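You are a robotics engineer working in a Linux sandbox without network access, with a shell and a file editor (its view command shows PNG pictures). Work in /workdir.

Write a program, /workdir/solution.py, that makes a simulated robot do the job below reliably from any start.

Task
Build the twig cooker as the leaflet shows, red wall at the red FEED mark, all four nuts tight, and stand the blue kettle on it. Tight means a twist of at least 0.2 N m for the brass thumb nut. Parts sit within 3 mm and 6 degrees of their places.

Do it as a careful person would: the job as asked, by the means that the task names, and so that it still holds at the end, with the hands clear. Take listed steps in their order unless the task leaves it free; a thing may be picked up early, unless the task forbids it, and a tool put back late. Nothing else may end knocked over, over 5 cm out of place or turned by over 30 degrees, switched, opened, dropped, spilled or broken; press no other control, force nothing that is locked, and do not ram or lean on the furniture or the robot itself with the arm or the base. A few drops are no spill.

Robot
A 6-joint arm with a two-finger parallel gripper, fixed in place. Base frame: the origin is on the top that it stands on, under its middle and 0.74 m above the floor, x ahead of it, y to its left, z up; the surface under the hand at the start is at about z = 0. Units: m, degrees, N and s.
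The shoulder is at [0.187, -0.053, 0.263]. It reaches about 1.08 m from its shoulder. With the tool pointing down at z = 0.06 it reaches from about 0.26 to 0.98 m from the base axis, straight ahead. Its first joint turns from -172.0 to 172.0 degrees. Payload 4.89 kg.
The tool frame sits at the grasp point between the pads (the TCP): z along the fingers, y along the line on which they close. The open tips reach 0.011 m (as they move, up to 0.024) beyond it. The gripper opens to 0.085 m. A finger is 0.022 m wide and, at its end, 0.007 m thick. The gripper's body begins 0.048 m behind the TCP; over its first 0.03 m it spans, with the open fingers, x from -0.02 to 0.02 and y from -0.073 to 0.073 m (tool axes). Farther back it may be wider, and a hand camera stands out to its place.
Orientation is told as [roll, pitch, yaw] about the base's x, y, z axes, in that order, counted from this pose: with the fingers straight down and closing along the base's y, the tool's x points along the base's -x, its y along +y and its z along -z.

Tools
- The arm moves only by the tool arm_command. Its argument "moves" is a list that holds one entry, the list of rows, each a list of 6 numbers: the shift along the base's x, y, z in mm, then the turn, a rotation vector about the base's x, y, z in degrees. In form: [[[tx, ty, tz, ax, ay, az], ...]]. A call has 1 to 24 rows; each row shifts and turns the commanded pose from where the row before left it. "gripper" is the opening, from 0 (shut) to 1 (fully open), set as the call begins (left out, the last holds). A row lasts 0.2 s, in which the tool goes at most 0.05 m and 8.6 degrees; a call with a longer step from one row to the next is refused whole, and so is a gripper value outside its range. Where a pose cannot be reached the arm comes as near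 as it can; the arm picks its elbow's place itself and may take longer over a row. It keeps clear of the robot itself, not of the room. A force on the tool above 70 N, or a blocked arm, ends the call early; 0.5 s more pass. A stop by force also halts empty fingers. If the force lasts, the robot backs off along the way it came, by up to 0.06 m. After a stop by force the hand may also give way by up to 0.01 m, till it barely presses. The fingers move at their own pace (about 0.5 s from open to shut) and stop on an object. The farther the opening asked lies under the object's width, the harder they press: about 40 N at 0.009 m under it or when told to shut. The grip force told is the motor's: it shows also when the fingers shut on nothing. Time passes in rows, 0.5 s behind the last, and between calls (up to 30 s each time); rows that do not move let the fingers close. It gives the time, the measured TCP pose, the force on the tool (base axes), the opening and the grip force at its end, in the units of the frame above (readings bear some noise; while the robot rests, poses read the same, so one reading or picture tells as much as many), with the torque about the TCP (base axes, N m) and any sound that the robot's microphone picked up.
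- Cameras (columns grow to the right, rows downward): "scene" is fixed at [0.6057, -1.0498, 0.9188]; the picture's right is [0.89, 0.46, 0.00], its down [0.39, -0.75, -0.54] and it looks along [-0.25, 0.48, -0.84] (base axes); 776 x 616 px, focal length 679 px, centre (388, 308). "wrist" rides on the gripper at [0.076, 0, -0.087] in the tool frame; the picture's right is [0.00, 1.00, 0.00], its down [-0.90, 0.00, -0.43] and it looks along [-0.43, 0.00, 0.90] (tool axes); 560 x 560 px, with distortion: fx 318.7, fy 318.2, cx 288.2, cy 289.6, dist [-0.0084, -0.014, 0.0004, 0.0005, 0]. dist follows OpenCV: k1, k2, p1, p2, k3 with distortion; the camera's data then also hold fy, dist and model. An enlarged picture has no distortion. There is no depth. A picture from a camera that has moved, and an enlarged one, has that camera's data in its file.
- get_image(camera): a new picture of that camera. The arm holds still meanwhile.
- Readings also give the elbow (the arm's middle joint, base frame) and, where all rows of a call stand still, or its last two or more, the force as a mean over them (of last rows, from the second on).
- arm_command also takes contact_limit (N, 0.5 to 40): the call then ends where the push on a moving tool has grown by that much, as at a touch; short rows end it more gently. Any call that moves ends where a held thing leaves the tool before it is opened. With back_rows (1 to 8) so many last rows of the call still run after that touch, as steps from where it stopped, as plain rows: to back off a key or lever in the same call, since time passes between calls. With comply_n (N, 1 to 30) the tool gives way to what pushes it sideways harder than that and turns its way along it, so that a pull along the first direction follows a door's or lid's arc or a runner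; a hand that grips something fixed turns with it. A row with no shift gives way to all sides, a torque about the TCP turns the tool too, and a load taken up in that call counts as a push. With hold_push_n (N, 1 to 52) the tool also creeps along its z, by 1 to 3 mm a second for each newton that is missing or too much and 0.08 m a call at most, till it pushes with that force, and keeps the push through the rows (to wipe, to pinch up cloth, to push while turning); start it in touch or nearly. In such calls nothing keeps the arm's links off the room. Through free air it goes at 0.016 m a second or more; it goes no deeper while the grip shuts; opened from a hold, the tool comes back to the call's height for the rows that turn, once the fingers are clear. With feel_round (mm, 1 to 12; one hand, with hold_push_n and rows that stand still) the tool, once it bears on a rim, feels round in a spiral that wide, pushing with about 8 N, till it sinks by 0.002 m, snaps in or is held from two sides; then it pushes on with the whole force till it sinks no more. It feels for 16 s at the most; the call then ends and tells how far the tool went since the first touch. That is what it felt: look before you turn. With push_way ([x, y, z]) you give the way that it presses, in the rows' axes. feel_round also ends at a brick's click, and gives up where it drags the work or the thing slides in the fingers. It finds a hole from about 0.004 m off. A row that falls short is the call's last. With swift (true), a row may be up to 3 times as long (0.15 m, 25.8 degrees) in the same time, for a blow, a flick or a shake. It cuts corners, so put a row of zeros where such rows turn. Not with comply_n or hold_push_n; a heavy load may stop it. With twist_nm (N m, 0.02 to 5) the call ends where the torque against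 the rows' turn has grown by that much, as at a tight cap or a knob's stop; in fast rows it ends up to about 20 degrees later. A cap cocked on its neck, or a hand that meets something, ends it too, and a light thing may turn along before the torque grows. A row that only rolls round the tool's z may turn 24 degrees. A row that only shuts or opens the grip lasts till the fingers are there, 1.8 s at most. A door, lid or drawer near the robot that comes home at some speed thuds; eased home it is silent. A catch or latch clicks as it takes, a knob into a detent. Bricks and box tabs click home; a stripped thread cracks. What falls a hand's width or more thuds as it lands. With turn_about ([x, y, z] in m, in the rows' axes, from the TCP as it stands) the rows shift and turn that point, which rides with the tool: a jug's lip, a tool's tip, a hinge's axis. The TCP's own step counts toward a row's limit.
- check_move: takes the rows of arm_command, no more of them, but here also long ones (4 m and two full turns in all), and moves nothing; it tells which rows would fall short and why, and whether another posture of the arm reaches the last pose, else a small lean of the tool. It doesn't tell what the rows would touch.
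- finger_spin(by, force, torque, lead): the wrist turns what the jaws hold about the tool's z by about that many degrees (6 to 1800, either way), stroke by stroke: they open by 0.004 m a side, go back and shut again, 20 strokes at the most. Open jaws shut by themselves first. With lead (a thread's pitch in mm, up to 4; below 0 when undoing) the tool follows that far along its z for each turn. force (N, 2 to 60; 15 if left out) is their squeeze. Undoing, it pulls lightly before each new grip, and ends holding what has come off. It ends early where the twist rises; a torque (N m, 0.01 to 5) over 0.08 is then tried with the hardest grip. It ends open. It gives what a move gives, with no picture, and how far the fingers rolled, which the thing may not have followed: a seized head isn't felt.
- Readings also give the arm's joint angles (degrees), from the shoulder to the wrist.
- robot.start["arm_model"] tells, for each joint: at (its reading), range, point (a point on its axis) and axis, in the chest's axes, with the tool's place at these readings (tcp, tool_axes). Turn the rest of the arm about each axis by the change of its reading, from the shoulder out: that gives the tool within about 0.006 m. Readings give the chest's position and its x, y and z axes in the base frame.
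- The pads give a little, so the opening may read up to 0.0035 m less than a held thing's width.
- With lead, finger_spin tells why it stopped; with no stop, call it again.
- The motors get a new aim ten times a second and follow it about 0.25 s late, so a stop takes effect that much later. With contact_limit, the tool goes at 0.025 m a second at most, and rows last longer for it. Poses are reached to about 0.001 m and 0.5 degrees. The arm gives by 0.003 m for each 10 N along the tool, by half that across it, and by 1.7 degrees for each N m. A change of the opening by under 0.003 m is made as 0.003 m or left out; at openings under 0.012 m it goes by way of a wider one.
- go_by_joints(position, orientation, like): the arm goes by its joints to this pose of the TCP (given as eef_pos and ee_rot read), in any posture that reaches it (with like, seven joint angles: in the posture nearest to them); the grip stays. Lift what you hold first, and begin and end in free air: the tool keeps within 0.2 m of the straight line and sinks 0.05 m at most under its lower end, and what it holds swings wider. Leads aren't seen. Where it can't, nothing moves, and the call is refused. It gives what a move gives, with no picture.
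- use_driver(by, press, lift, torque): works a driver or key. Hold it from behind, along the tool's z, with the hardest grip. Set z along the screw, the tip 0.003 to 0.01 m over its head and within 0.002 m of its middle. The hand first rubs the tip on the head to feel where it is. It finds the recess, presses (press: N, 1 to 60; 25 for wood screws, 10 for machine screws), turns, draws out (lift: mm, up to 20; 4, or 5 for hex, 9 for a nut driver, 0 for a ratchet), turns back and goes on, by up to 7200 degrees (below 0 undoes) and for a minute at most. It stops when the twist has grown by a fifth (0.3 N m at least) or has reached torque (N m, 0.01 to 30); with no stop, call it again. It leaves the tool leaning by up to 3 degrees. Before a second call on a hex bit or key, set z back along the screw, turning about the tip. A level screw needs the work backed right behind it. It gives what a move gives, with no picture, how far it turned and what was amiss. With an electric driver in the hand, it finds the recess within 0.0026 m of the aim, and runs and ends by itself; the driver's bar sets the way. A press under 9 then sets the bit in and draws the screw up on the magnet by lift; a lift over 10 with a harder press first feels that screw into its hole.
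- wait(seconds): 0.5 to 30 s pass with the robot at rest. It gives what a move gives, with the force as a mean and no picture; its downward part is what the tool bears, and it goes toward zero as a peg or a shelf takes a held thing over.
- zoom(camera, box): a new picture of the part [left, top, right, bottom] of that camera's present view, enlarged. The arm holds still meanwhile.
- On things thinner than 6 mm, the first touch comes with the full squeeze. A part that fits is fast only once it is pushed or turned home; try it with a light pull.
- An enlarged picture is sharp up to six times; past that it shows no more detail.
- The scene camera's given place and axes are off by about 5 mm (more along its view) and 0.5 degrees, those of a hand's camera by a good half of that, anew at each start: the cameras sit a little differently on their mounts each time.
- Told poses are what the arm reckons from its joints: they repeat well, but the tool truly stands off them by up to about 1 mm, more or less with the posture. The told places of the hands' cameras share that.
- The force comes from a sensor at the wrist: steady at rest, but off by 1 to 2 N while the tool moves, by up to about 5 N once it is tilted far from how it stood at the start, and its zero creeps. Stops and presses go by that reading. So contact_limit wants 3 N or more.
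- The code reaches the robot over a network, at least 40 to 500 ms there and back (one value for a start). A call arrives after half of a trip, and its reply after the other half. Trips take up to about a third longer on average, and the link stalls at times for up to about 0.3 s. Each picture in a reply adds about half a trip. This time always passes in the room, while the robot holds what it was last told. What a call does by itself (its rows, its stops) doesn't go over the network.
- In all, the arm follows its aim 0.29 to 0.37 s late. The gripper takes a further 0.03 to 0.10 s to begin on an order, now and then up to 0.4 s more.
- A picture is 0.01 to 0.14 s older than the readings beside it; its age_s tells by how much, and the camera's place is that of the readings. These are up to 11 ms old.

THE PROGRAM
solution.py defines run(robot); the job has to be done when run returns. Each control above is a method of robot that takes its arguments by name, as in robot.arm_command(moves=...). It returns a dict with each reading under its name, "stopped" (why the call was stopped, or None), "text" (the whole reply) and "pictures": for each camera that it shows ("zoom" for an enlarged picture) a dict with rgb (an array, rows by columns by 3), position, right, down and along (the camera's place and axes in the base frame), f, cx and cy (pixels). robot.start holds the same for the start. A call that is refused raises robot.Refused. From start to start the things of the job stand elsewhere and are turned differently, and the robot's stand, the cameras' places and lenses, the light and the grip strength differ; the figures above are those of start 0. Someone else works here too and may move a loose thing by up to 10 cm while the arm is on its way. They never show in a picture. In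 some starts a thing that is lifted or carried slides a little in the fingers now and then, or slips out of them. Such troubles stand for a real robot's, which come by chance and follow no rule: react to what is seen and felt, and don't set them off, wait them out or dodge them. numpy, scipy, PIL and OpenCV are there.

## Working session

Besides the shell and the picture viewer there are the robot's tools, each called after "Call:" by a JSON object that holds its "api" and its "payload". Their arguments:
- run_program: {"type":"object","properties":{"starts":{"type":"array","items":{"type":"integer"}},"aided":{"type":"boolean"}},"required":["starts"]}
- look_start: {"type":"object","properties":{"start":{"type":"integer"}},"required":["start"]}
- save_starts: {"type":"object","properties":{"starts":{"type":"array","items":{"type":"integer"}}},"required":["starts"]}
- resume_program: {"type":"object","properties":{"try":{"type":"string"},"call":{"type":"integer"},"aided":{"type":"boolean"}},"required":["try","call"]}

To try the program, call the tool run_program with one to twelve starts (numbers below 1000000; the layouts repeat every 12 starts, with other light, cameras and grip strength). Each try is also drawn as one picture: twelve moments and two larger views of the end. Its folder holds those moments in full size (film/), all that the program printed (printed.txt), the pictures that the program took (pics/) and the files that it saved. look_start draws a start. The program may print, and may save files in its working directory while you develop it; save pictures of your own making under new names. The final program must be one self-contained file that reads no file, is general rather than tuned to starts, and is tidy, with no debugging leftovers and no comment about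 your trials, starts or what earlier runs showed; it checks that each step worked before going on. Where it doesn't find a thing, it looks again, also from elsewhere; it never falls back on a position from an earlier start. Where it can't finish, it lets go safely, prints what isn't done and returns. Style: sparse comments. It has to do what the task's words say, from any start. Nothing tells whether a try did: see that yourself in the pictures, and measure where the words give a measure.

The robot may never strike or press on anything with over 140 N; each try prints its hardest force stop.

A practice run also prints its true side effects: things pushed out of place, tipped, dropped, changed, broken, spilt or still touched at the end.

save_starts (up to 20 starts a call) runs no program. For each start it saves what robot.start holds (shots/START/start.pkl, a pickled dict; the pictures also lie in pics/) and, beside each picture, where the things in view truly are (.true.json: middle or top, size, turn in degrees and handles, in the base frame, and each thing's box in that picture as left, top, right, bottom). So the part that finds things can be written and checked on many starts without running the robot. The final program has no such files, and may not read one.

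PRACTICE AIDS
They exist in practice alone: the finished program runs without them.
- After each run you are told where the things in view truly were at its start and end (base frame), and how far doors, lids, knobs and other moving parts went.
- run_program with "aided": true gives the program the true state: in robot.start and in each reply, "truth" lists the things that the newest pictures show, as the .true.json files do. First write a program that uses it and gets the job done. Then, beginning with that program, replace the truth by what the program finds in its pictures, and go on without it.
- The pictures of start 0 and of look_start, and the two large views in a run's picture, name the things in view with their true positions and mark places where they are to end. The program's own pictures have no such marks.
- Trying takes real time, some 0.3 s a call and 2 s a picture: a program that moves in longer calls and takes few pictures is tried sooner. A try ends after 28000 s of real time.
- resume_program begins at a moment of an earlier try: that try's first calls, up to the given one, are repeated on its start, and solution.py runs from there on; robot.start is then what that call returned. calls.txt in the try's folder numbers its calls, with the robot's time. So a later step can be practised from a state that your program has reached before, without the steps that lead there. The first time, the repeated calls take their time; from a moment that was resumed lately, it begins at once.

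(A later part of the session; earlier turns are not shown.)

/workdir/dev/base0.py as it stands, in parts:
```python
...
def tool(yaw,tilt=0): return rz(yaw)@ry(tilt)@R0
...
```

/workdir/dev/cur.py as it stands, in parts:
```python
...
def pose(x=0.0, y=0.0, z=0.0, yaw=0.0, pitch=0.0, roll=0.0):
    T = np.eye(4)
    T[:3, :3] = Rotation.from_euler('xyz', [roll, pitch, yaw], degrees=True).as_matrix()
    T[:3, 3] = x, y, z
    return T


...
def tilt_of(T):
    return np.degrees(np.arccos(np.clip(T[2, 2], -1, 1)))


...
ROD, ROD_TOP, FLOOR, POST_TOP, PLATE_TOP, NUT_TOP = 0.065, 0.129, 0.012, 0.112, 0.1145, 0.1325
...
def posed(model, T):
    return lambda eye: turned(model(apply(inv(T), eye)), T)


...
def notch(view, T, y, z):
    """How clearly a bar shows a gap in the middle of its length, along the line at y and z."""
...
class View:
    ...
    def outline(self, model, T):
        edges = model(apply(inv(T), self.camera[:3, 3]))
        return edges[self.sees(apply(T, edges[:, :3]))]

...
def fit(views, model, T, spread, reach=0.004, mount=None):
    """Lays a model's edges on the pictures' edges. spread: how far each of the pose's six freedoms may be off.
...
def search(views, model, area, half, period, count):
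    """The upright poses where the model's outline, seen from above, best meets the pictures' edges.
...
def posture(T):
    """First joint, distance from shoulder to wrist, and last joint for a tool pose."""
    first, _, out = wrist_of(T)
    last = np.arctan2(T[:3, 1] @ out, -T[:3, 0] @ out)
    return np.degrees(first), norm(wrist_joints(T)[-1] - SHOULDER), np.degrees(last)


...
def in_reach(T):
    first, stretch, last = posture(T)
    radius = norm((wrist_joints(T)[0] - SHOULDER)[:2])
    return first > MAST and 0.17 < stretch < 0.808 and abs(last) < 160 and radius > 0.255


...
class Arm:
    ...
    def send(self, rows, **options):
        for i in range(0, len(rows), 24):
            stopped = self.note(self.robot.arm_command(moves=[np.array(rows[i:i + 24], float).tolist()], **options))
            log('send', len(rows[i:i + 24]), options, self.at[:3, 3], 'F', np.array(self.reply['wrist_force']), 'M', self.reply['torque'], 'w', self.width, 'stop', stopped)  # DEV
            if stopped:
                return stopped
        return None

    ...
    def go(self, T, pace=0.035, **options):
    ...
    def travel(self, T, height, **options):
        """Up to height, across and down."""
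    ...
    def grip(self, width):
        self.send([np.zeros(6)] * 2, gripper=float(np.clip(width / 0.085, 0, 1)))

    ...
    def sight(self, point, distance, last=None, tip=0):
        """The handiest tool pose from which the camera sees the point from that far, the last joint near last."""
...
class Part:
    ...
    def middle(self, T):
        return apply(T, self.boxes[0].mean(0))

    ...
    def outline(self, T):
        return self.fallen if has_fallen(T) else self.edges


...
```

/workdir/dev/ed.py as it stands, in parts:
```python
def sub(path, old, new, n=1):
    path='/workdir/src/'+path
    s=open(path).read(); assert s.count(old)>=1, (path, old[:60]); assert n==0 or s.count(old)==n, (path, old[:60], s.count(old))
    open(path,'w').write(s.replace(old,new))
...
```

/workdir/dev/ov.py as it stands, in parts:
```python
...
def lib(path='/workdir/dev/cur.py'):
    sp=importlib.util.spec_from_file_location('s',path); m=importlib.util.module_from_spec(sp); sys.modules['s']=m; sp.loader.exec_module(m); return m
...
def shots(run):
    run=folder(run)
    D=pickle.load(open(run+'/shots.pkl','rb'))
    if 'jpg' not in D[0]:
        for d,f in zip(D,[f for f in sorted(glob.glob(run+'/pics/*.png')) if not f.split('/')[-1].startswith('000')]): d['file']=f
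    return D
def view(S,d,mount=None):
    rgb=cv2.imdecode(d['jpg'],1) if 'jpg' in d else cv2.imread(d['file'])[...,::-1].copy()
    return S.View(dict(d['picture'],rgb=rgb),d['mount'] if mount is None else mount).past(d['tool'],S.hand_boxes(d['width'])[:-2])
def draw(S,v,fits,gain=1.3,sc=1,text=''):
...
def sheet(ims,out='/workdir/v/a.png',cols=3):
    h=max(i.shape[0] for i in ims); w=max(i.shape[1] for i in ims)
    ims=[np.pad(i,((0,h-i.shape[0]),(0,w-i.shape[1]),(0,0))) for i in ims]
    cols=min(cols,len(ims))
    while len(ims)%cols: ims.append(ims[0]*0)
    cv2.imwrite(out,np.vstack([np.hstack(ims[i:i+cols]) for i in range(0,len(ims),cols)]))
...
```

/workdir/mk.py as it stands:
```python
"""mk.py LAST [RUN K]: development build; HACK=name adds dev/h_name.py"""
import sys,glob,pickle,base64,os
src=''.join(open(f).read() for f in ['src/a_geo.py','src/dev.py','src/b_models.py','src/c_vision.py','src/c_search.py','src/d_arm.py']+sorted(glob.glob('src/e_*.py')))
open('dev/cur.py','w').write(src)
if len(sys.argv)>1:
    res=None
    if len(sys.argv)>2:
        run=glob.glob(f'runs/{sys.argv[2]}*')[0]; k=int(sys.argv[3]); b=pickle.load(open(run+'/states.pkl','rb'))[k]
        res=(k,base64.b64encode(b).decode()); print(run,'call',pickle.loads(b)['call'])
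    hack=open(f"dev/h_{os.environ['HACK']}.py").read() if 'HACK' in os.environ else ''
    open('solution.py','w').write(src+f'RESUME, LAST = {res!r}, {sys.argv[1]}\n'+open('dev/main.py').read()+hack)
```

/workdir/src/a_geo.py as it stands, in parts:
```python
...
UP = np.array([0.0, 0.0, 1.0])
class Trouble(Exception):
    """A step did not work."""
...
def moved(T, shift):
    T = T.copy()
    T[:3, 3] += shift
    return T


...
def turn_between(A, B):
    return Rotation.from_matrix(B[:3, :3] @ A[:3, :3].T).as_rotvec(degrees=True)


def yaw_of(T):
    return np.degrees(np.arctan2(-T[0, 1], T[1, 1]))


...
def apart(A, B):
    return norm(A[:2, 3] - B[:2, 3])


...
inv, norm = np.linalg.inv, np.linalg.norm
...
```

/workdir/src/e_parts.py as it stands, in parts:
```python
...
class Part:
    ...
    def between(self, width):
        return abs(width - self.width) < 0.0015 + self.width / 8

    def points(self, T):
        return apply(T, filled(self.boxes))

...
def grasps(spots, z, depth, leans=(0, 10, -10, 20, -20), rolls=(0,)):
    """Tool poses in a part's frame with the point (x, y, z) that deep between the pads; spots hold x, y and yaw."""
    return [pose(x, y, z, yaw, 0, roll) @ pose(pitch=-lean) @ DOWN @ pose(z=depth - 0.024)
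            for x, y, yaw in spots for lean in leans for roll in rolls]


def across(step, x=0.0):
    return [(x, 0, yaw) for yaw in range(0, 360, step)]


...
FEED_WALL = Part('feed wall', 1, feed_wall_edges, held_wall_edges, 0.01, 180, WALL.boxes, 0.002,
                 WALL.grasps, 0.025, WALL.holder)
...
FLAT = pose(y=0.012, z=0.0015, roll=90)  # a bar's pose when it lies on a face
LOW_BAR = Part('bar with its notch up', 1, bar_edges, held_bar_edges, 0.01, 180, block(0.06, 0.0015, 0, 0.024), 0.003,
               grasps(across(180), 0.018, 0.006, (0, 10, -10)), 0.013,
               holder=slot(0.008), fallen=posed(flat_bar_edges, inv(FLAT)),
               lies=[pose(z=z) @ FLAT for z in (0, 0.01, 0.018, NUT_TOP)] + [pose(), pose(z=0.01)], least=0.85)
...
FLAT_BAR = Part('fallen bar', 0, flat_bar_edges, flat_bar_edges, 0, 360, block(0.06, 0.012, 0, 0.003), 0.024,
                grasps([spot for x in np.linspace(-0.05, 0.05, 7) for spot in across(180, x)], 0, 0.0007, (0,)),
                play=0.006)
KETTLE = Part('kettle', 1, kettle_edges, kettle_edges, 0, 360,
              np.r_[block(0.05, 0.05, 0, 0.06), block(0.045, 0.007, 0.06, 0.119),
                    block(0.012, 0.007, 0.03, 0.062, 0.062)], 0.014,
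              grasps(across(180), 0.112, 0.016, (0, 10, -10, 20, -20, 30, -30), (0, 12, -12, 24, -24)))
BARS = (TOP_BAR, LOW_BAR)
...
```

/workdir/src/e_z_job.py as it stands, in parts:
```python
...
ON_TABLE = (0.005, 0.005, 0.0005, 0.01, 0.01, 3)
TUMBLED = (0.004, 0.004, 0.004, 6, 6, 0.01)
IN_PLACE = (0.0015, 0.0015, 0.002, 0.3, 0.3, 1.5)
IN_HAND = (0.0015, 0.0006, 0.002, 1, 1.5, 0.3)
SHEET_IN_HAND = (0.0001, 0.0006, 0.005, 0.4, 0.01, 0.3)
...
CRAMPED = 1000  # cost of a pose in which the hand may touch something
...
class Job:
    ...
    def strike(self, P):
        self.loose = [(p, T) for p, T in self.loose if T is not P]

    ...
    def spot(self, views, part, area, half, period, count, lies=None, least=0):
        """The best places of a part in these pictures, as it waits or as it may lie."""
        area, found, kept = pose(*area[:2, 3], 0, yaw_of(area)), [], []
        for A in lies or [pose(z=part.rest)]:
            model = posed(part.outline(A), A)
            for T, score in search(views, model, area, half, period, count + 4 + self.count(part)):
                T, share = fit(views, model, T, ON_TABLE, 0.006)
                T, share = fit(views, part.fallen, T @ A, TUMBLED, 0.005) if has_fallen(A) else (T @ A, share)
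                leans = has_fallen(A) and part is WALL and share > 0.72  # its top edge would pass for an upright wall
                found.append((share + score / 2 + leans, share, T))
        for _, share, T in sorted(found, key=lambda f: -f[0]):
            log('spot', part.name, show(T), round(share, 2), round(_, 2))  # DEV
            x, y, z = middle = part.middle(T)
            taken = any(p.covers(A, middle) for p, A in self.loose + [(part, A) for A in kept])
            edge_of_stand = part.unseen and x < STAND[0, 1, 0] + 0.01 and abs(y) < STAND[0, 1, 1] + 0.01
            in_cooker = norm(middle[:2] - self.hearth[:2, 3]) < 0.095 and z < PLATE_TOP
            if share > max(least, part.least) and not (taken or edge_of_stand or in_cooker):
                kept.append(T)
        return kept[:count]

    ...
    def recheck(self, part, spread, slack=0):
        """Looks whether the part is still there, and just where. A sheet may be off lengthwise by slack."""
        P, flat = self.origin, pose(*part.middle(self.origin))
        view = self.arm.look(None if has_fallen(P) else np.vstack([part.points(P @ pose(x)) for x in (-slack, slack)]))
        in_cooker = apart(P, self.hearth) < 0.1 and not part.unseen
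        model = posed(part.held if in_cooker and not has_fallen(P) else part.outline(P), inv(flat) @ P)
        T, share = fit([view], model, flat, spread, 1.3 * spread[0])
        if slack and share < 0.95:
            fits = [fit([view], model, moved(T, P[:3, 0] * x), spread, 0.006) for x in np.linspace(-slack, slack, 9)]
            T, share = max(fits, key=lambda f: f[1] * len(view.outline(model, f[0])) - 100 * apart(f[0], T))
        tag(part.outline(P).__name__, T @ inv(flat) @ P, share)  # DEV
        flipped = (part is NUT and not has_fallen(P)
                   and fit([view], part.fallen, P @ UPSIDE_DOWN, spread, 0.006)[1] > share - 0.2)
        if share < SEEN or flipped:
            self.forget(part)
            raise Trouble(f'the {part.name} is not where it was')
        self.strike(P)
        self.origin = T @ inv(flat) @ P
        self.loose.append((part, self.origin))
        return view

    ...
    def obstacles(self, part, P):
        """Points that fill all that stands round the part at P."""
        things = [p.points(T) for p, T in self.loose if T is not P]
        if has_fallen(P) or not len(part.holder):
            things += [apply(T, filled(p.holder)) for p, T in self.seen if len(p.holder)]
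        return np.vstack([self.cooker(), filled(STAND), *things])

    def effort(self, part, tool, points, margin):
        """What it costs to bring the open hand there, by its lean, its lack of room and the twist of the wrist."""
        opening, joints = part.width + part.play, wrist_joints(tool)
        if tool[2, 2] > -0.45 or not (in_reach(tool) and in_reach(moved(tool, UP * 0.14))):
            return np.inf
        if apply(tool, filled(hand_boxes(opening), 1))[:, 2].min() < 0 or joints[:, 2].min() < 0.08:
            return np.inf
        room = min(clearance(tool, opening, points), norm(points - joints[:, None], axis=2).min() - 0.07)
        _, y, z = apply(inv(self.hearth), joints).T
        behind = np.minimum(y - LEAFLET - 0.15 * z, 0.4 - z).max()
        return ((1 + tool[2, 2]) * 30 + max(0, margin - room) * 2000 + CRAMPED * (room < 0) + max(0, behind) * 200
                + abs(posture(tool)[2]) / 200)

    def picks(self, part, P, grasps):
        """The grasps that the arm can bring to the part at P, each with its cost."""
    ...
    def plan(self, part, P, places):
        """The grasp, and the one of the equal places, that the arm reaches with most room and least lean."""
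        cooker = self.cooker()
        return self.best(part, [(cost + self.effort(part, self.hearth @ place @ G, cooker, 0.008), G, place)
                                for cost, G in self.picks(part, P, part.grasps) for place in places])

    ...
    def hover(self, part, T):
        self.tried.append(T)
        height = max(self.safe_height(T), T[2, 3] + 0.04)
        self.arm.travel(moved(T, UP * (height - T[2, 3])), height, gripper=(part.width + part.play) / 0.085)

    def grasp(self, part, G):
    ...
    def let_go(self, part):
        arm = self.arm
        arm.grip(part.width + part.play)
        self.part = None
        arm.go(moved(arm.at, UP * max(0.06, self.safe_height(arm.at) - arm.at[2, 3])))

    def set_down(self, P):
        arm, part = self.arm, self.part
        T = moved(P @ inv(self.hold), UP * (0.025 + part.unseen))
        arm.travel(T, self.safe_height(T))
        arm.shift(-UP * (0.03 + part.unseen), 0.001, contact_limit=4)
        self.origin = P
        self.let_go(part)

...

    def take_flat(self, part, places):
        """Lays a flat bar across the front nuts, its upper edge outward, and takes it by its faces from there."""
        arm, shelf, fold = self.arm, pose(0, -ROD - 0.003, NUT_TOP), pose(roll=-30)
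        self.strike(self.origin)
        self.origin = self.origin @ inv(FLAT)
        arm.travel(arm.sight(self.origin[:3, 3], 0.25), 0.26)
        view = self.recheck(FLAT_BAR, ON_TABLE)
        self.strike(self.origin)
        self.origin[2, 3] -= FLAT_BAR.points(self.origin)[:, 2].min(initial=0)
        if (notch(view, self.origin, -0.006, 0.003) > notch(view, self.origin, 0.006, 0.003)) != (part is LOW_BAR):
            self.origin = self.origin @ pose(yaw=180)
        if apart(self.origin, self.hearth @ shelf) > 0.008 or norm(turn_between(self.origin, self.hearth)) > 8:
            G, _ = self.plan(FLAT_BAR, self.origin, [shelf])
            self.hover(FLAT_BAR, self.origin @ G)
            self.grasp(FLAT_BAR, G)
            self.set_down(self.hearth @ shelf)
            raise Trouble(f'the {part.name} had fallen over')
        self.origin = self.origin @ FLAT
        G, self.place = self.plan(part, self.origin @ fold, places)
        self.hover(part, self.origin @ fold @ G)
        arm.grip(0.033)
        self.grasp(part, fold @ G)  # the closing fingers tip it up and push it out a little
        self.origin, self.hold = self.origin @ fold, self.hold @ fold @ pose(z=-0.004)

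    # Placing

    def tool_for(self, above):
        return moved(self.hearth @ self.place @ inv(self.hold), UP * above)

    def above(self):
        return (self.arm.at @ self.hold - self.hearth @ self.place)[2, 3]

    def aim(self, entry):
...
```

```bash
cd /workdir && python - <<'EOF'
import sys; sys.path.insert(0,'/workdir/dev')
from ov import *
S=lib(); ims=[]
for run,call in (('040_start545',662),('040_start548',671),('040_start550',601),('040_start547',691),('040_start544',767),('040_start549',759)):
    D=shots(run); ks=[k for k,d in enumerate(D) if d['call']<=call]
    k=ks[-2] if run[-3:] not in ('544','549') else ks[-1]
    print(run,k,D[k]['call'])
    ims.append(draw(S,view(S,D[k]),[],text=f'{run} {k}'))
sheet(ims)
EOF
```

```text
040_start545 201 660
040_start548 203 669
040_start550 185 599
040_start547 231 689
040_start544 235 767
040_start549 227 759
```

View /workdir/v/a.png

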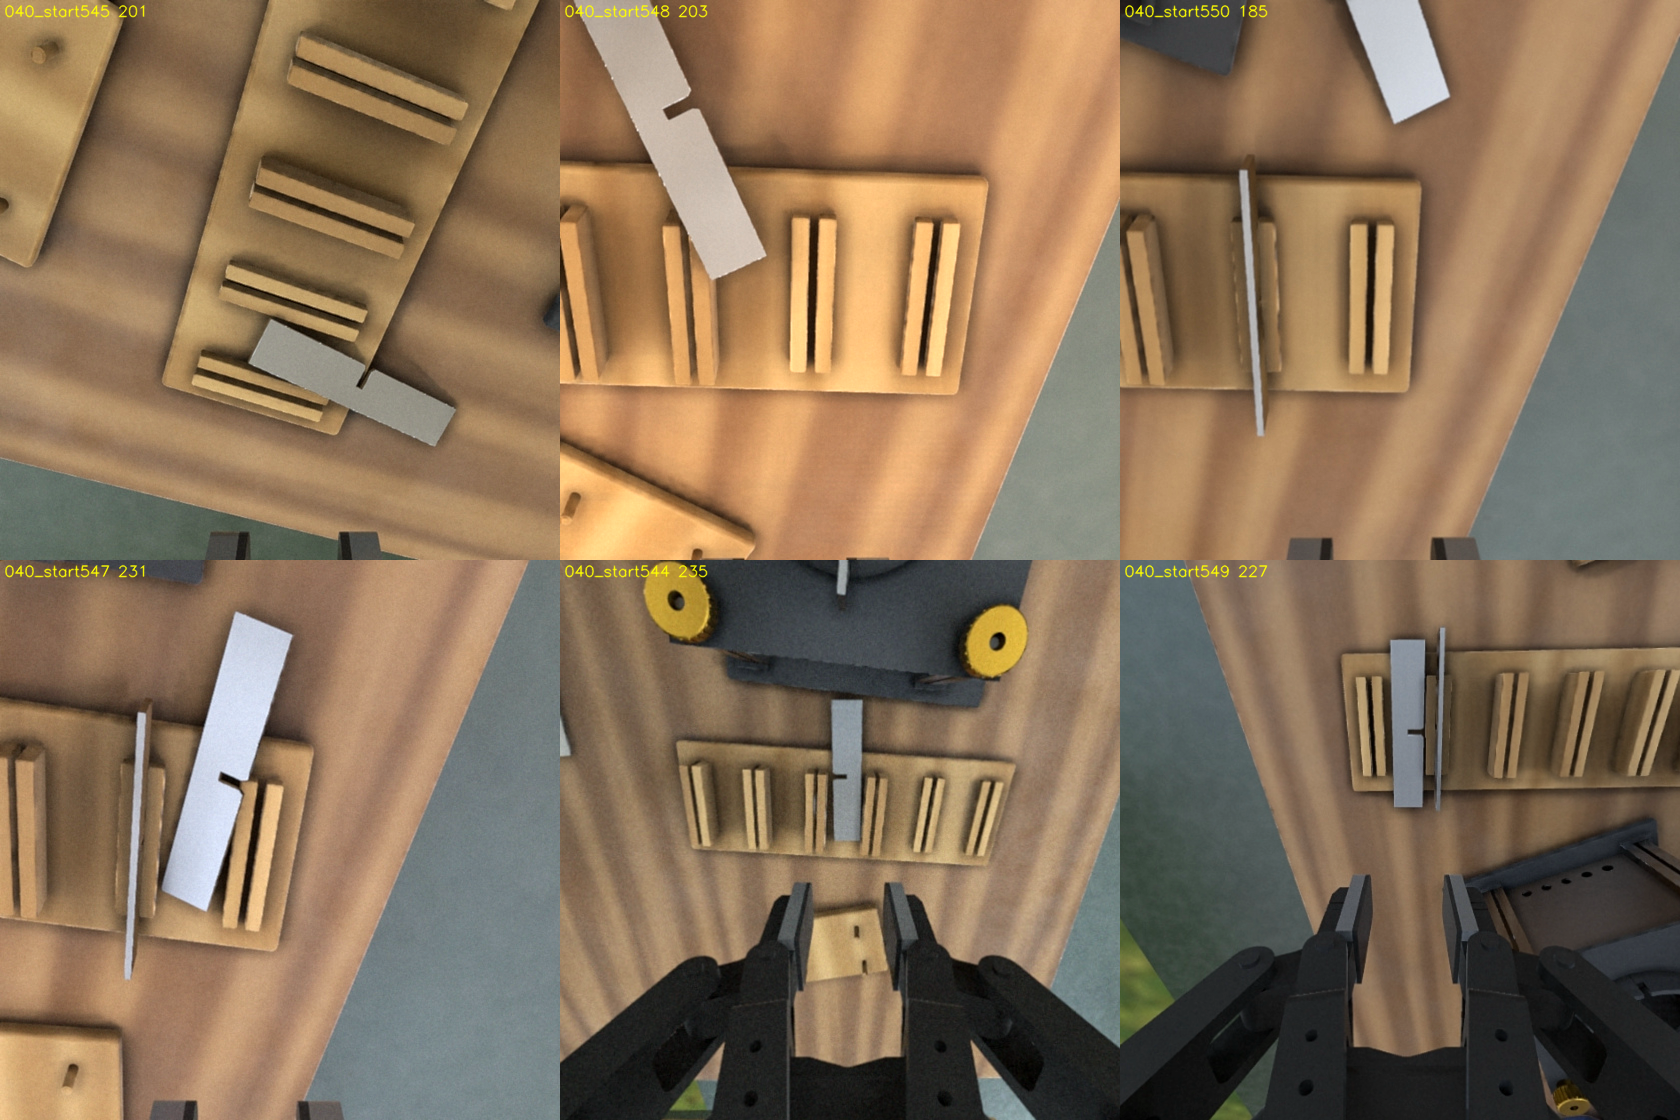

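```bash
cd /workdir && cat > dev/fb.py <<'EOF'
import sys; sys.path.insert(0,'/workdir/dev')
from ov import *
S=lib()
part=S.LOW_BAR
for run,call,true in (('040_start545',662,(0.53,-0.08,0.015)),('040_start548',671,(0.364,-0.672,0.026)),('040_start550',601,(0.424,-0.584,0.009)),('040_start547',691,(0.456,-0.674,0.016)),('040_start542',698,(0.279,-0.48,0.016)),('040_start551',613,(0.425,-0.73,0.016))):
    D=shots(run); ks=[k for k,d in enumerate(D) if d['call']<=call]
    n=ks[-1]
    for name,kk in (('examine',ks[-3:]),('survey',list(range(n+1,n+5)))):
        if kk[-1]>=len(D): continue
        views=[view(S,D[k]) for k in kk]
        out=[]
        for spread in ((.004,.004,.004,6,6,.01),(.004,.004,.004,6,6,6)):
            best=[]
            for A in part.lies[:3]:
                model=S.posed(part.outline(A),A)
                for T,score in S.search(views,model,S.pose(true[0]+.02,true[1]-.02),(.07,.07),360,3):
                    T,sh=S.fit(views,model,T,S.ON_TABLE,.006)
                    T,sh=S.fit(views,part.fallen,T@A,spread,.005)
                    best.append((sh+score/2,sh,score,T))
            _,sh,score,T=max(best,key=lambda b:b[0])
            out.append(f'{sh:.2f} sc {score:.2f} off {((part.middle(T)-true)*1000).round(1)} tilt {S.tilt_of(T):.0f} slope {np.degrees(np.arcsin(T[2,0])):.0f}')
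        print(run[4:],name,' | '.join(out))
EOF
python dev/fb.py
```

```text
start545 examine 0.54 sc 0.86 off [ 0.4 -0.   0. ] tilt 74 slope -0 | 1.00 sc 0.86 off [ 0.6 -0.1 -0.6] tilt 73 slope -9
start545 survey 0.90 sc 1.01 off [-0.4  2.6  6.3] tilt 99 slope 0 | 0.92 sc 1.01 off [0.2 0.9 2. ] tilt 99 slope 6
start548 examine 0.43 sc 0.64 off [ 1.6 -2.4 -1.3] tilt 95 slope 0 | 1.00 sc 0.64 off [ 0.7  0.1 -0.1] tilt 95 slope -10
start548 survey 0.60 sc 0.81 off [ 3.2 -3.7  0.3] tilt 96 slope 0 | 0.99 sc 0.81 off [ 1.  -0.1 -0.6] tilt 96 slope -10
start550 examine 0.83 sc 0.69 off [ 2.8  2.4 -4.9] tilt 94 slope 0 | 1.00 sc 0.69 off [ 1.   1.1 -0.8] tilt 95 slope 6
start550 survey 0.84 sc 0.90 off [ 0.7  0.5 -1.7] tilt 92 slope 0 | 0.89 sc 0.90 off [ 0.7  0.1 -0.9] tilt 92 slope 5
start547 examine 0.99 sc 0.90 off [ 0.8 -0.2 -0.2] tilt 69 slope 0 | 0.99 sc 0.90 off [ 0.8 -0.2 -0.2] tilt 69 slope -0
start542 examine 1.00 sc 0.97 off [ 1.   0.  -0.4] tilt 69 slope 0 | 1.00 sc 0.97 off [ 1.   0.  -0.4] tilt 69 slope -0
start551 examine 1.00 sc 0.93 off [ 0.3 -1.3 -0.7] tilt 69 slope -0 | 1.00 sc 0.93 off [ 0.3 -1.3 -0.8] tilt 69 slope -0
```

```bash
cd /workdir && python - <<'EOF'
import sys; sys.path.insert(0,'dev')
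from ed import *
sub('a_geo.py', "abs(last) < 160 and", "abs(last) < 169 and")
sub('e_z_job.py', """        return ((1 + tool[2, 2]) * 30 + max(0, margin - room) * 2000 + CRAMPED * (room < 0) + max(0, behind) * 200
                + abs(posture(tool)[2]) / 200)""", """        twist = abs(posture(tool)[2])
        return ((1 + tool[2, 2]) * 30 + max(0, margin - room) * 2000 + CRAMPED * (room < 0) + max(0, behind) * 200
                + twist / 200 + 100 * (twist > 160))""")
sub('e_z_job.py', """TUMBLED = (0.004, 0.004, 0.004, 6, 6, 0.01)
""", """TUMBLED = (0.004, 0.004, 0.004, 6, 6, 0.01)
ASKEW = (0.004, 0.004, 0.004, 6, 6, 6)
""")
sub('e_z_job.py', """        area, found, kept = pose(*area[:2, 3], 0, yaw_of(area)), [], []
""", """        area, found, kept = pose(*area[:2, 3], 0, yaw_of(area)), [], []
        spread = ASKEW if part in BARS else TUMBLED
""")
sub('e_z_job.py', "T @ A, TUMBLED, 0.005)", "T @ A, spread, 0.005)")
sub('e_z_job.py', "P, flat = self.origin, pose(*part.middle(self.origin))", "P, flat = self.origin, pose(*part.middle(self.origin), yaw_of(self.origin))")
sub('e_z_job.py', """        T, share = fit([view], model, flat, spread, 1.3 * spread[0])
        if slack and share < 0.95:
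            fits = [fit([view], model, moved(T, P[:3, 0] * x), spread, 0.006) for x in np.linspace(-slack, slack, 9)]
""", """        lean = part is FEED_WALL  # its red faces show if it leans in its slot
        spread = np.add(spread, (0, 0, 0, lean, 0, 0))
        T, share = fit([view], model, flat, spread, 1.3 * spread[0])
        if (slack or lean) and share < 0.95:
            starts = [T @ pose(x, roll=roll) for x in set(np.linspace(-slack, slack, 9)) for roll in {0, lean, -lean}]
            fits = [fit([view], model, start, spread, 0.006) for start in starts]
""")
sub('e_parts.py', """for spot in across(180, x)], 0, 0.0007, (0,)),
                play=0.006)
""", """for spot in across(180, x)], 0, 0.0007, (0,)),
                fallen=flat_bar_edges, play=0.006)
PRESSED_BAR = replace(FLAT_BAR, width=0, play=0, grasps=grasps(
    [(x, y, yaw) for x in (0, 0.02, -0.02) for y in (0, 0.004, -0.004) for yaw in (90, -90)], 0.003, 0, (0,)))
""")
between('e_z_job.py', "    def take_flat(", "    # Placing", '''    def make_room(self):
        """If a flat bar leaves no room for a pinch, draws it out lengthwise under the shut fingertips."""
        arm, P, around = self.arm, self.origin, self.obstacles(FLAT_BAR, self.origin)
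        goals = [moved(P, P[:3, 0] * (x, x, 0)) for x in np.arange(-8, 9) / 100]
        goal, = self.best(FLAT_BAR, [(cost + 300 * apart(P, T) + 150 * (apart(P, T) > 0), T)
                                     for T in goals for cost, _ in self.picks(FLAT_BAR, T, FLAT_BAR.grasps)])
        if apart(P, goal) > 0:
            G, = self.best(FLAT_BAR, [(sum(self.effort(PRESSED_BAR, T @ G, around, 0.006) for T in (P, goal)), G)
                                      for G in PRESSED_BAR.grasps])
            self.hover(PRESSED_BAR, P @ G)
            arm.go(moved(P @ G, UP * 0.004), 0.005, contact_limit=6)
            arm.send([np.zeros(6)] * 8 + [np.r_[(goal - P)[:3, 3] * 1000 / 16, 0, 0, 0]] * 16, hold_push_n=5)
            self.origin = goal
            self.let_go(PRESSED_BAR)
            raise Trouble('the fallen bar had to be drawn clear')

    def take_flat(self, part, places):
        """Lays a flat bar across the front nuts, its upper edge outward, and takes it by its faces from there."""
        arm, shelf, fold = self.arm, pose(0, -ROD - 0.003, NUT_TOP), pose(roll=-30)
        self.strike(self.origin)
        self.origin = self.origin @ inv(FLAT)
        arm.travel(arm.sight(self.origin[:3, 3], 0.25), 0.26)
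        view = self.recheck(FLAT_BAR, ON_TABLE)
        self.strike(self.origin)
        self.origin[2, 3] -= FLAT_BAR.points(self.origin)[:, 2].min(initial=0)
        if (notch(view, self.origin, -0.006, 0.003) > notch(view, self.origin, 0.006, 0.003)) != (part is LOW_BAR):
            self.origin = self.origin @ pose(yaw=180)
        if apart(self.origin, self.hearth @ shelf) > 0.008 or norm(turn_between(self.origin, self.hearth)) > 10:
            self.make_room()
            G, shelf = self.plan(FLAT_BAR, self.origin, [shelf @ pose(yaw=yaw) for yaw in (5, -5)])
            self.hover(FLAT_BAR, self.origin @ G)
            self.grasp(FLAT_BAR, G)
            self.set_down(self.hearth @ shelf)
            raise Trouble(f'the {part.name} had fallen over')
        self.origin = self.origin @ FLAT
        G, self.place = self.plan(part, self.origin @ fold, places)
        self.hover(part, self.origin @ fold @ G)
        arm.grip(0.033)
        self.grasp(part, fold @ G)  # the closing fingers tip it up and push it out a little
        self.origin, self.hold = self.origin @ fold, self.hold @ fold @ pose(z=-0.004)

''')
EOF
cat dev/ed.py; grep -n "# Placing" -B3 -A3 src/e_z_job.py; python mk.py; for n in 542 544 545 546 547 548 549 550 551; do echo $n $(grep 'DROP\|left the tool; ' runs/040_start$n/log.txt | grep TROUBLE | tail -1 | cut -c1-40) $(grep CHECKPOINT runs/040_start$n/log.txt | tail -1); done
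```

```text
def sub(path, old, new, n=1):
    path='/workdir/src/'+path
    s=open(path).read(); assert s.count(old)>=1, (path, old[:60]); assert n==0 or s.count(old)==n, (path, old[:60], s.count(old))
    open(path,'w').write(s.replace(old,new))
def between(path, a, b, new):
    path='/workdir/src/'+path
    s=open(path).read(); i=s.index(a); j=s.index(b,i+1)
    open(path,'w').write(s[:i]+new+s[j:])
414-        self.grasp(part, fold @ G)  # the closing fingers tip it up and push it out a little
415-        self.origin, self.hold = self.origin @ fold, self.hold @ fold @ pose(z=-0.004)
416-
417:    # Placing
418-
419-    def tool_for(self, above):
420-        return moved(self.hearth @ self.place @ inv(self.hold), UP * above)
542 [688 1409s] TROUBLE DROP carry 0 [675 1385s] CHECKPOINT 16
544 [668 1240s] TROUBLE DROP carry 2 [654 1217s] CHECKPOINT 16
545 [652 1312s] TROUBLE DROP carry 1 [638 1287s] CHECKPOINT 16
546 [574 1147s] TROUBLE the arm did not get [564 1128s] CHECKPOINT 15
547 [674 1340s] TROUBLE DROP carry 2 [661 1317s] CHECKPOINT 15
548 [661 1325s] TROUBLE DROP carry 2 [647 1300s] CHECKPOINT 16
549 [619 1176s] TROUBLE DROP carry 1 [606 1154s] CHECKPOINT 15
550 [591 1174s] TROUBLE DROP carry 0 [579 1152s] CHECKPOINT 15
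551 [603 1269s] TROUBLE DROP rise [590 1245s] CHECKPOINT 15Traceback (most recent call last):
  File "<stdin>", line 3, in <module>
  File "/workdir/dev/ed.py", line 3, in sub
    s=open(path).read(); assert s.count(old)>=1, (path, old[:60]); assert n==0 or s.count(old)==n, (path, old[:60], s.count(old))
                                ^^^^^^^^^^^^^^^
AssertionError: ('/workdir/src/a_geo.py', 'abs(last) < 160 and')
```

```bash
cd /workdir && ls src dev && wc -l src/*.py && cat dev/ed.py && cat src/d_arm.py
```

```text
dev:
base0.py
c1.py
creep.py
crop.py
cur.py
e1.py
e2.py
e3.py
e4.py
e5.py
ed.py
f1.py
fb.py
final_1.py
final_2.py
final_3.py
fix0.npy
fw.py
h_bar.py
h_break.py
h_drop.py
h_nut.py
h_plate.py
h_pw.py
h_rack.py
h_shift.py
h_slip.py
h_tr.py
inj.py
lg.py
m1.py
m2.py
m3.py
m4.py
m5.py
m6.py
m7.py
m8.py
m9.py
main.py
nz.py
off.py
ov.py
p1.py
pc.py
pcs.py
probe.py
pt.py
r1.py
sh.py
sm.py
sol_012.py
st.py
t1.py
t10.py
t11.py
t12.py
t13.py
t14.py
t2.py
t3.py
t4.py
t5.py
t6.py
t7.py
t8.py
t9.py
u1.py
v0.py
vis.py

src:
a_geo.py
b_models.py
c_search.py
c_vision.py
d_arm.py
dev.py
e_parts.py
e_z_job.py
z_run.py
  106 src/a_geo.py
  228 src/b_models.py
   54 src/c_search.py
  104 src/c_vision.py
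  185 src/d_arm.py
   74 src/dev.py
  120 src/e_parts.py
  576 src/e_z_job.py
   14 src/z_run.py
 1461 total
def sub(path, old, new, n=1):
    path='/workdir/src/'+path
    s=open(path).read(); assert s.count(old)>=1, (path, old[:60]); assert n==0 or s.count(old)==n, (path, old[:60], s.count(old))
    open(path,'w').write(s.replace(old,new))
def between(path, a, b, new):
    path='/workdir/src/'+path
    s=open(path).read(); i=s.index(a); j=s.index(b,i+1)
    open(path,'w').write(s[:i]+new+s[j:])
SHOULDER = np.array([0.06, 0, 0.263])
MAST = -106.5  # past this angle of the first joint the forearm may meet the mast on the robot's stand


def wrist_of(T):
    """First joint, the axis of the arm's bends, and the way from the fourth joint to the fifth for a tool pose."""
    wrist = T[:3, 3] - 0.242 * T[:3, 2] - SHOULDER
    first = np.arctan2(wrist[1], wrist[0]) - np.arcsin(min(1, 0.134 / norm(wrist[:2])))
    side = np.array([-np.sin(first), np.cos(first), 0])
    out = np.cross(T[:3, 2], side)
    return first, side, out / norm(out)


def posture(T):
    """First joint, distance from shoulder to wrist, and last joint for a tool pose."""
    first, _, out = wrist_of(T)
    last = np.arctan2(T[:3, 1] @ out, -T[:3, 0] @ out)
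    return np.degrees(first), norm(wrist_joints(T)[-1] - SHOULDER), np.degrees(last)


def wrist_joints(T):
    _, side, out = wrist_of(T)
    return T[:3, 3] - np.cumsum([0.242 * T[:3, 2], 0.1 * out, 0.134 * side], axis=0)


def in_reach(T):
    first, stretch, last = posture(T)
    radius = norm((wrist_joints(T)[0] - SHOULDER)[:2])
    return first > MAST and 0.17 < stretch < 0.808 and abs(last) < 160 and radius > 0.255


def raised(T, height):
    """T lifted to that height, or as near as the arm stretches."""
    lifted = (moved(T, UP * lift) for lift in np.arange(height - T[2, 3], 0, -0.005))
    return next((A for A in lifted if posture(A)[1] < 0.81), T)


def swung(T, angle):
    return pose(*SHOULDER, angle) @ pose(*-SHOULDER) @ T


def eased(T, ends):
    """A pose on the way between two ends, kept off the mast and within the arm's stretch as well as they are."""
    (first, *firsts), (stretch, *stretches), _ = zip(*map(posture, [T, *ends]))
    inward = -T[:3, 3] * (1, 1, 0) / norm(T[:2, 3])
    return swung(moved(T, inward * max(0, stretch - max(0.81, *stretches))), max(0, min(MAST, *firsts) - first))


def to_polar(T):
    """Distance, bearing and height of the tool, its yaw counted the way that the last joint turns, and its lean."""
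    axis = np.cross(-UP, T[:3, 2])
    lean = axis / (norm(axis) + 1e-12) * np.arccos(np.clip(-T[2, 2], -1, 1))
    yaw = yaw_of(inv(nudge(np.r_[0, 0, 0, lean])) @ T)
    first, _, last = posture(T)
    yaw += 360 * round((first - last - yaw) / 360)
    return np.r_[norm(T[:2, 3]), np.arctan2(T[1, 3], T[0, 3]), T[2, 3], yaw, apply(pose(yaw=-yaw), lean)]


def from_polar(c):
    return pose(c[0] * np.cos(c[1]), c[0] * np.sin(c[1]), c[2], c[3]) @ nudge(np.r_[0, 0, 0, c[4:]]) @ DOWN


class Arm:
    def __init__(self, robot):
        self.robot, self.mount = robot, np.eye(4)
        self.note(robot.start)

    def note(self, reply):
        roll, pitch, yaw = reply['ee_rot']
        self.at = pose(*reply['eef_pos'], yaw, pitch, roll) @ DOWN
        self.reply, self.width = reply, reply['grip_width']
        return reply.get('stopped')

    def send(self, rows, **options):
        for i in range(0, len(rows), 24):
            stopped = self.note(self.robot.arm_command(moves=[np.array(rows[i:i + 24], float).tolist()], **options))
            log('send', len(rows[i:i + 24]), options, self.at[:3, 3], 'F', np.array(self.reply['wrist_force']), 'M', self.reply['torque'], 'w', self.width, 'stop', stopped)  # DEV
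            if stopped:
                return stopped
        return None

    def rows_to(self, T, pace):
        a, b = to_polar(self.at), to_polar(T)
        d = b - a
        way, turn = norm([d[0], d[1] * max(a[0], b[0]), d[2]]), abs(d[3]) + np.degrees(norm(d[4:]))
        n = int(max(way / pace, turn / 7.5)) + 1
        while True:
            steps = np.r_[0.5, np.ones(n), 0.5] if n > 2 else np.ones(n)
            path = [self.at] + [eased(from_polar(a + d * t), (self.at, T)) for t in np.cumsum(steps) / steps.sum()]
            rows = np.array([np.r_[(B - A)[:3, 3] * 1000, turn_between(A, B)] for A, B in zip(path, path[1:])])
            if n > 200 or (norm(rows.reshape(-1, 2, 3), axis=2) < (48, 8.4)).all():
                return rows
            n += 1

    def go(self, T, pace=0.035, **options):
        for _ in range(4):
            stopped = self.send(self.rows_to(T, pace), **options)
            if stopped:
                break
            if norm(self.at[:3, 3] - T[:3, 3]) < 0.005 and norm(turn_between(self.at, T)) < 2:
                return
        raise Trouble(f'the arm did not get to {T[:3, 3].round(3)}: {stopped}')

    def rise(self, height):
        """Goes up, and swings away from the mast."""
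        while True:
            self.move(UP * max(0, height - self.at[2, 3]), 0.035)
            if posture(self.at)[0] > MAST + 3:
                return
            self.go(swung(self.at, 3))

    def travel(self, T, height, **options):
        """Up to height, across and down."""
        start, end = raised(self.at, height), raised(T, height)
        if start[2, 3] > self.at[2, 3] + 0.003:
            self.go(start)
        self.go(end, **options)
        if end[2, 3] > T[2, 3] + 0.001:
            self.go(T)

    def shift(self, way, step, **options):
        n = int(np.ceil(norm(way) / step - 1e-6)) or 1
        return self.send([np.r_[np.array(way) * 1000 / n, 0, 0, 0]] * n, **options)

    def move(self, way, step):
        stopped = self.shift(way, step)
        if stopped:
            raise Trouble(stopped)

    def roll(self, angle, first=(0, 0, 0), sink=0.0, pace=23.5, **options):
        """Shifts by first while the fingers move, then turns about the tool's axis."""
        n = int(abs(angle) / pace) + 1
        rows = [np.r_[np.array(first) * 1000, 0, 0, 0]] * bool(np.any(first)) + [np.zeros(6)]
        return self.send(rows + [np.r_[0, 0, -sink * 1000 / n, self.at[:3, 2] * angle / n]] * n, **options)

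    def line_up(self, T, point, within):
        """Brings a point that rides with the tool to its place, from above, so that the joints' play is taken up."""
        for tries in range(8):
            off, turn = apply(T, point) - apply(self.at, point), turn_between(self.at, T)
            if tries and norm(off[:2]) < within and norm(turn) < 0.35 and abs(off[2]) < 0.002:
                break
            turn *= norm(turn) > 0.2
            off -= np.cross(np.radians(turn), self.at[:3, :3] @ point)
            gain = 1 if tries < 2 else 0.7
            first = np.r_[off * gain * 1000 + UP * 6, turn * gain]
            n = int(max(norm(first[:3]) / 30, norm(first[3:]) / 6)) + 1
            stopped = self.send([first / n] * n + [(0, 0, -2, 0, 0, 0)] * 3)
            if stopped:
                raise Trouble(stopped)
        log('lined up', tries, off * 1000, turn)  # DEV

    def grip(self, width):
        self.send([np.zeros(6)] * 2, gripper=float(np.clip(width / 0.085, 0, 1)))

    def look(self, points=None):
        """A picture from the hand, enlarged round the points."""
        box = [0, 0, 560, 560]
        if points is not None:
            q = apply(inv(self.at @ CAMERA @ self.mount), points)
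            uv = np.clip(q[:, :2] / np.maximum(q[:, 2:], 0.01) * 319 + 289, 0, 560)
            half = np.clip(np.ptp(uv, axis=0).max() / 2 + 14, 60, 280)
            middle = np.clip((uv.min(0) + uv.max(0)) / 2, half, 560 - half)
            box = [int(v) for v in np.r_[middle - half, middle + half]]
        if box[2] - box[0] > 500:
            picture = self.robot.get_image(camera='wrist')['pictures']['wrist']
        else:
            picture = self.robot.zoom(camera='wrist', box=box)['pictures']['zoom']
        keep(picture, self)  # DEV
        return View(picture, self.mount).past(self.at, hand_boxes(self.width)[:-2])

    def sight(self, point, distance, last=None, tip=0):
        """The handiest tool pose from which the camera sees the point from that far, the last joint near last."""
        last = posture(self.at)[2] if last is None else last
        bearing, options = np.degrees(np.arctan2(point[1], point[0] - 0.06)), []
        for lean in (0, 15, -15, 30, -30, 45):
            for turn in range(-150, 151, 15):
                T = pose(*point, bearing, -lean) @ pose(yaw=-15 - turn, pitch=-tip) @ DOWN
                T = T @ pose(pitch=-14) @ pose(z=-distance) @ pose(pitch=14) @ pose(*-CAMERA[:3, 3])
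                if in_reach(T):
                    options.append((abs(lean) / 15 + abs(posture(T)[2] - last) / 50, T))
        if not options:
            raise Trouble(f'the camera cannot be brought over {point.round(2)}')
        return min(options, key=lambda option: option[0])[1]
```

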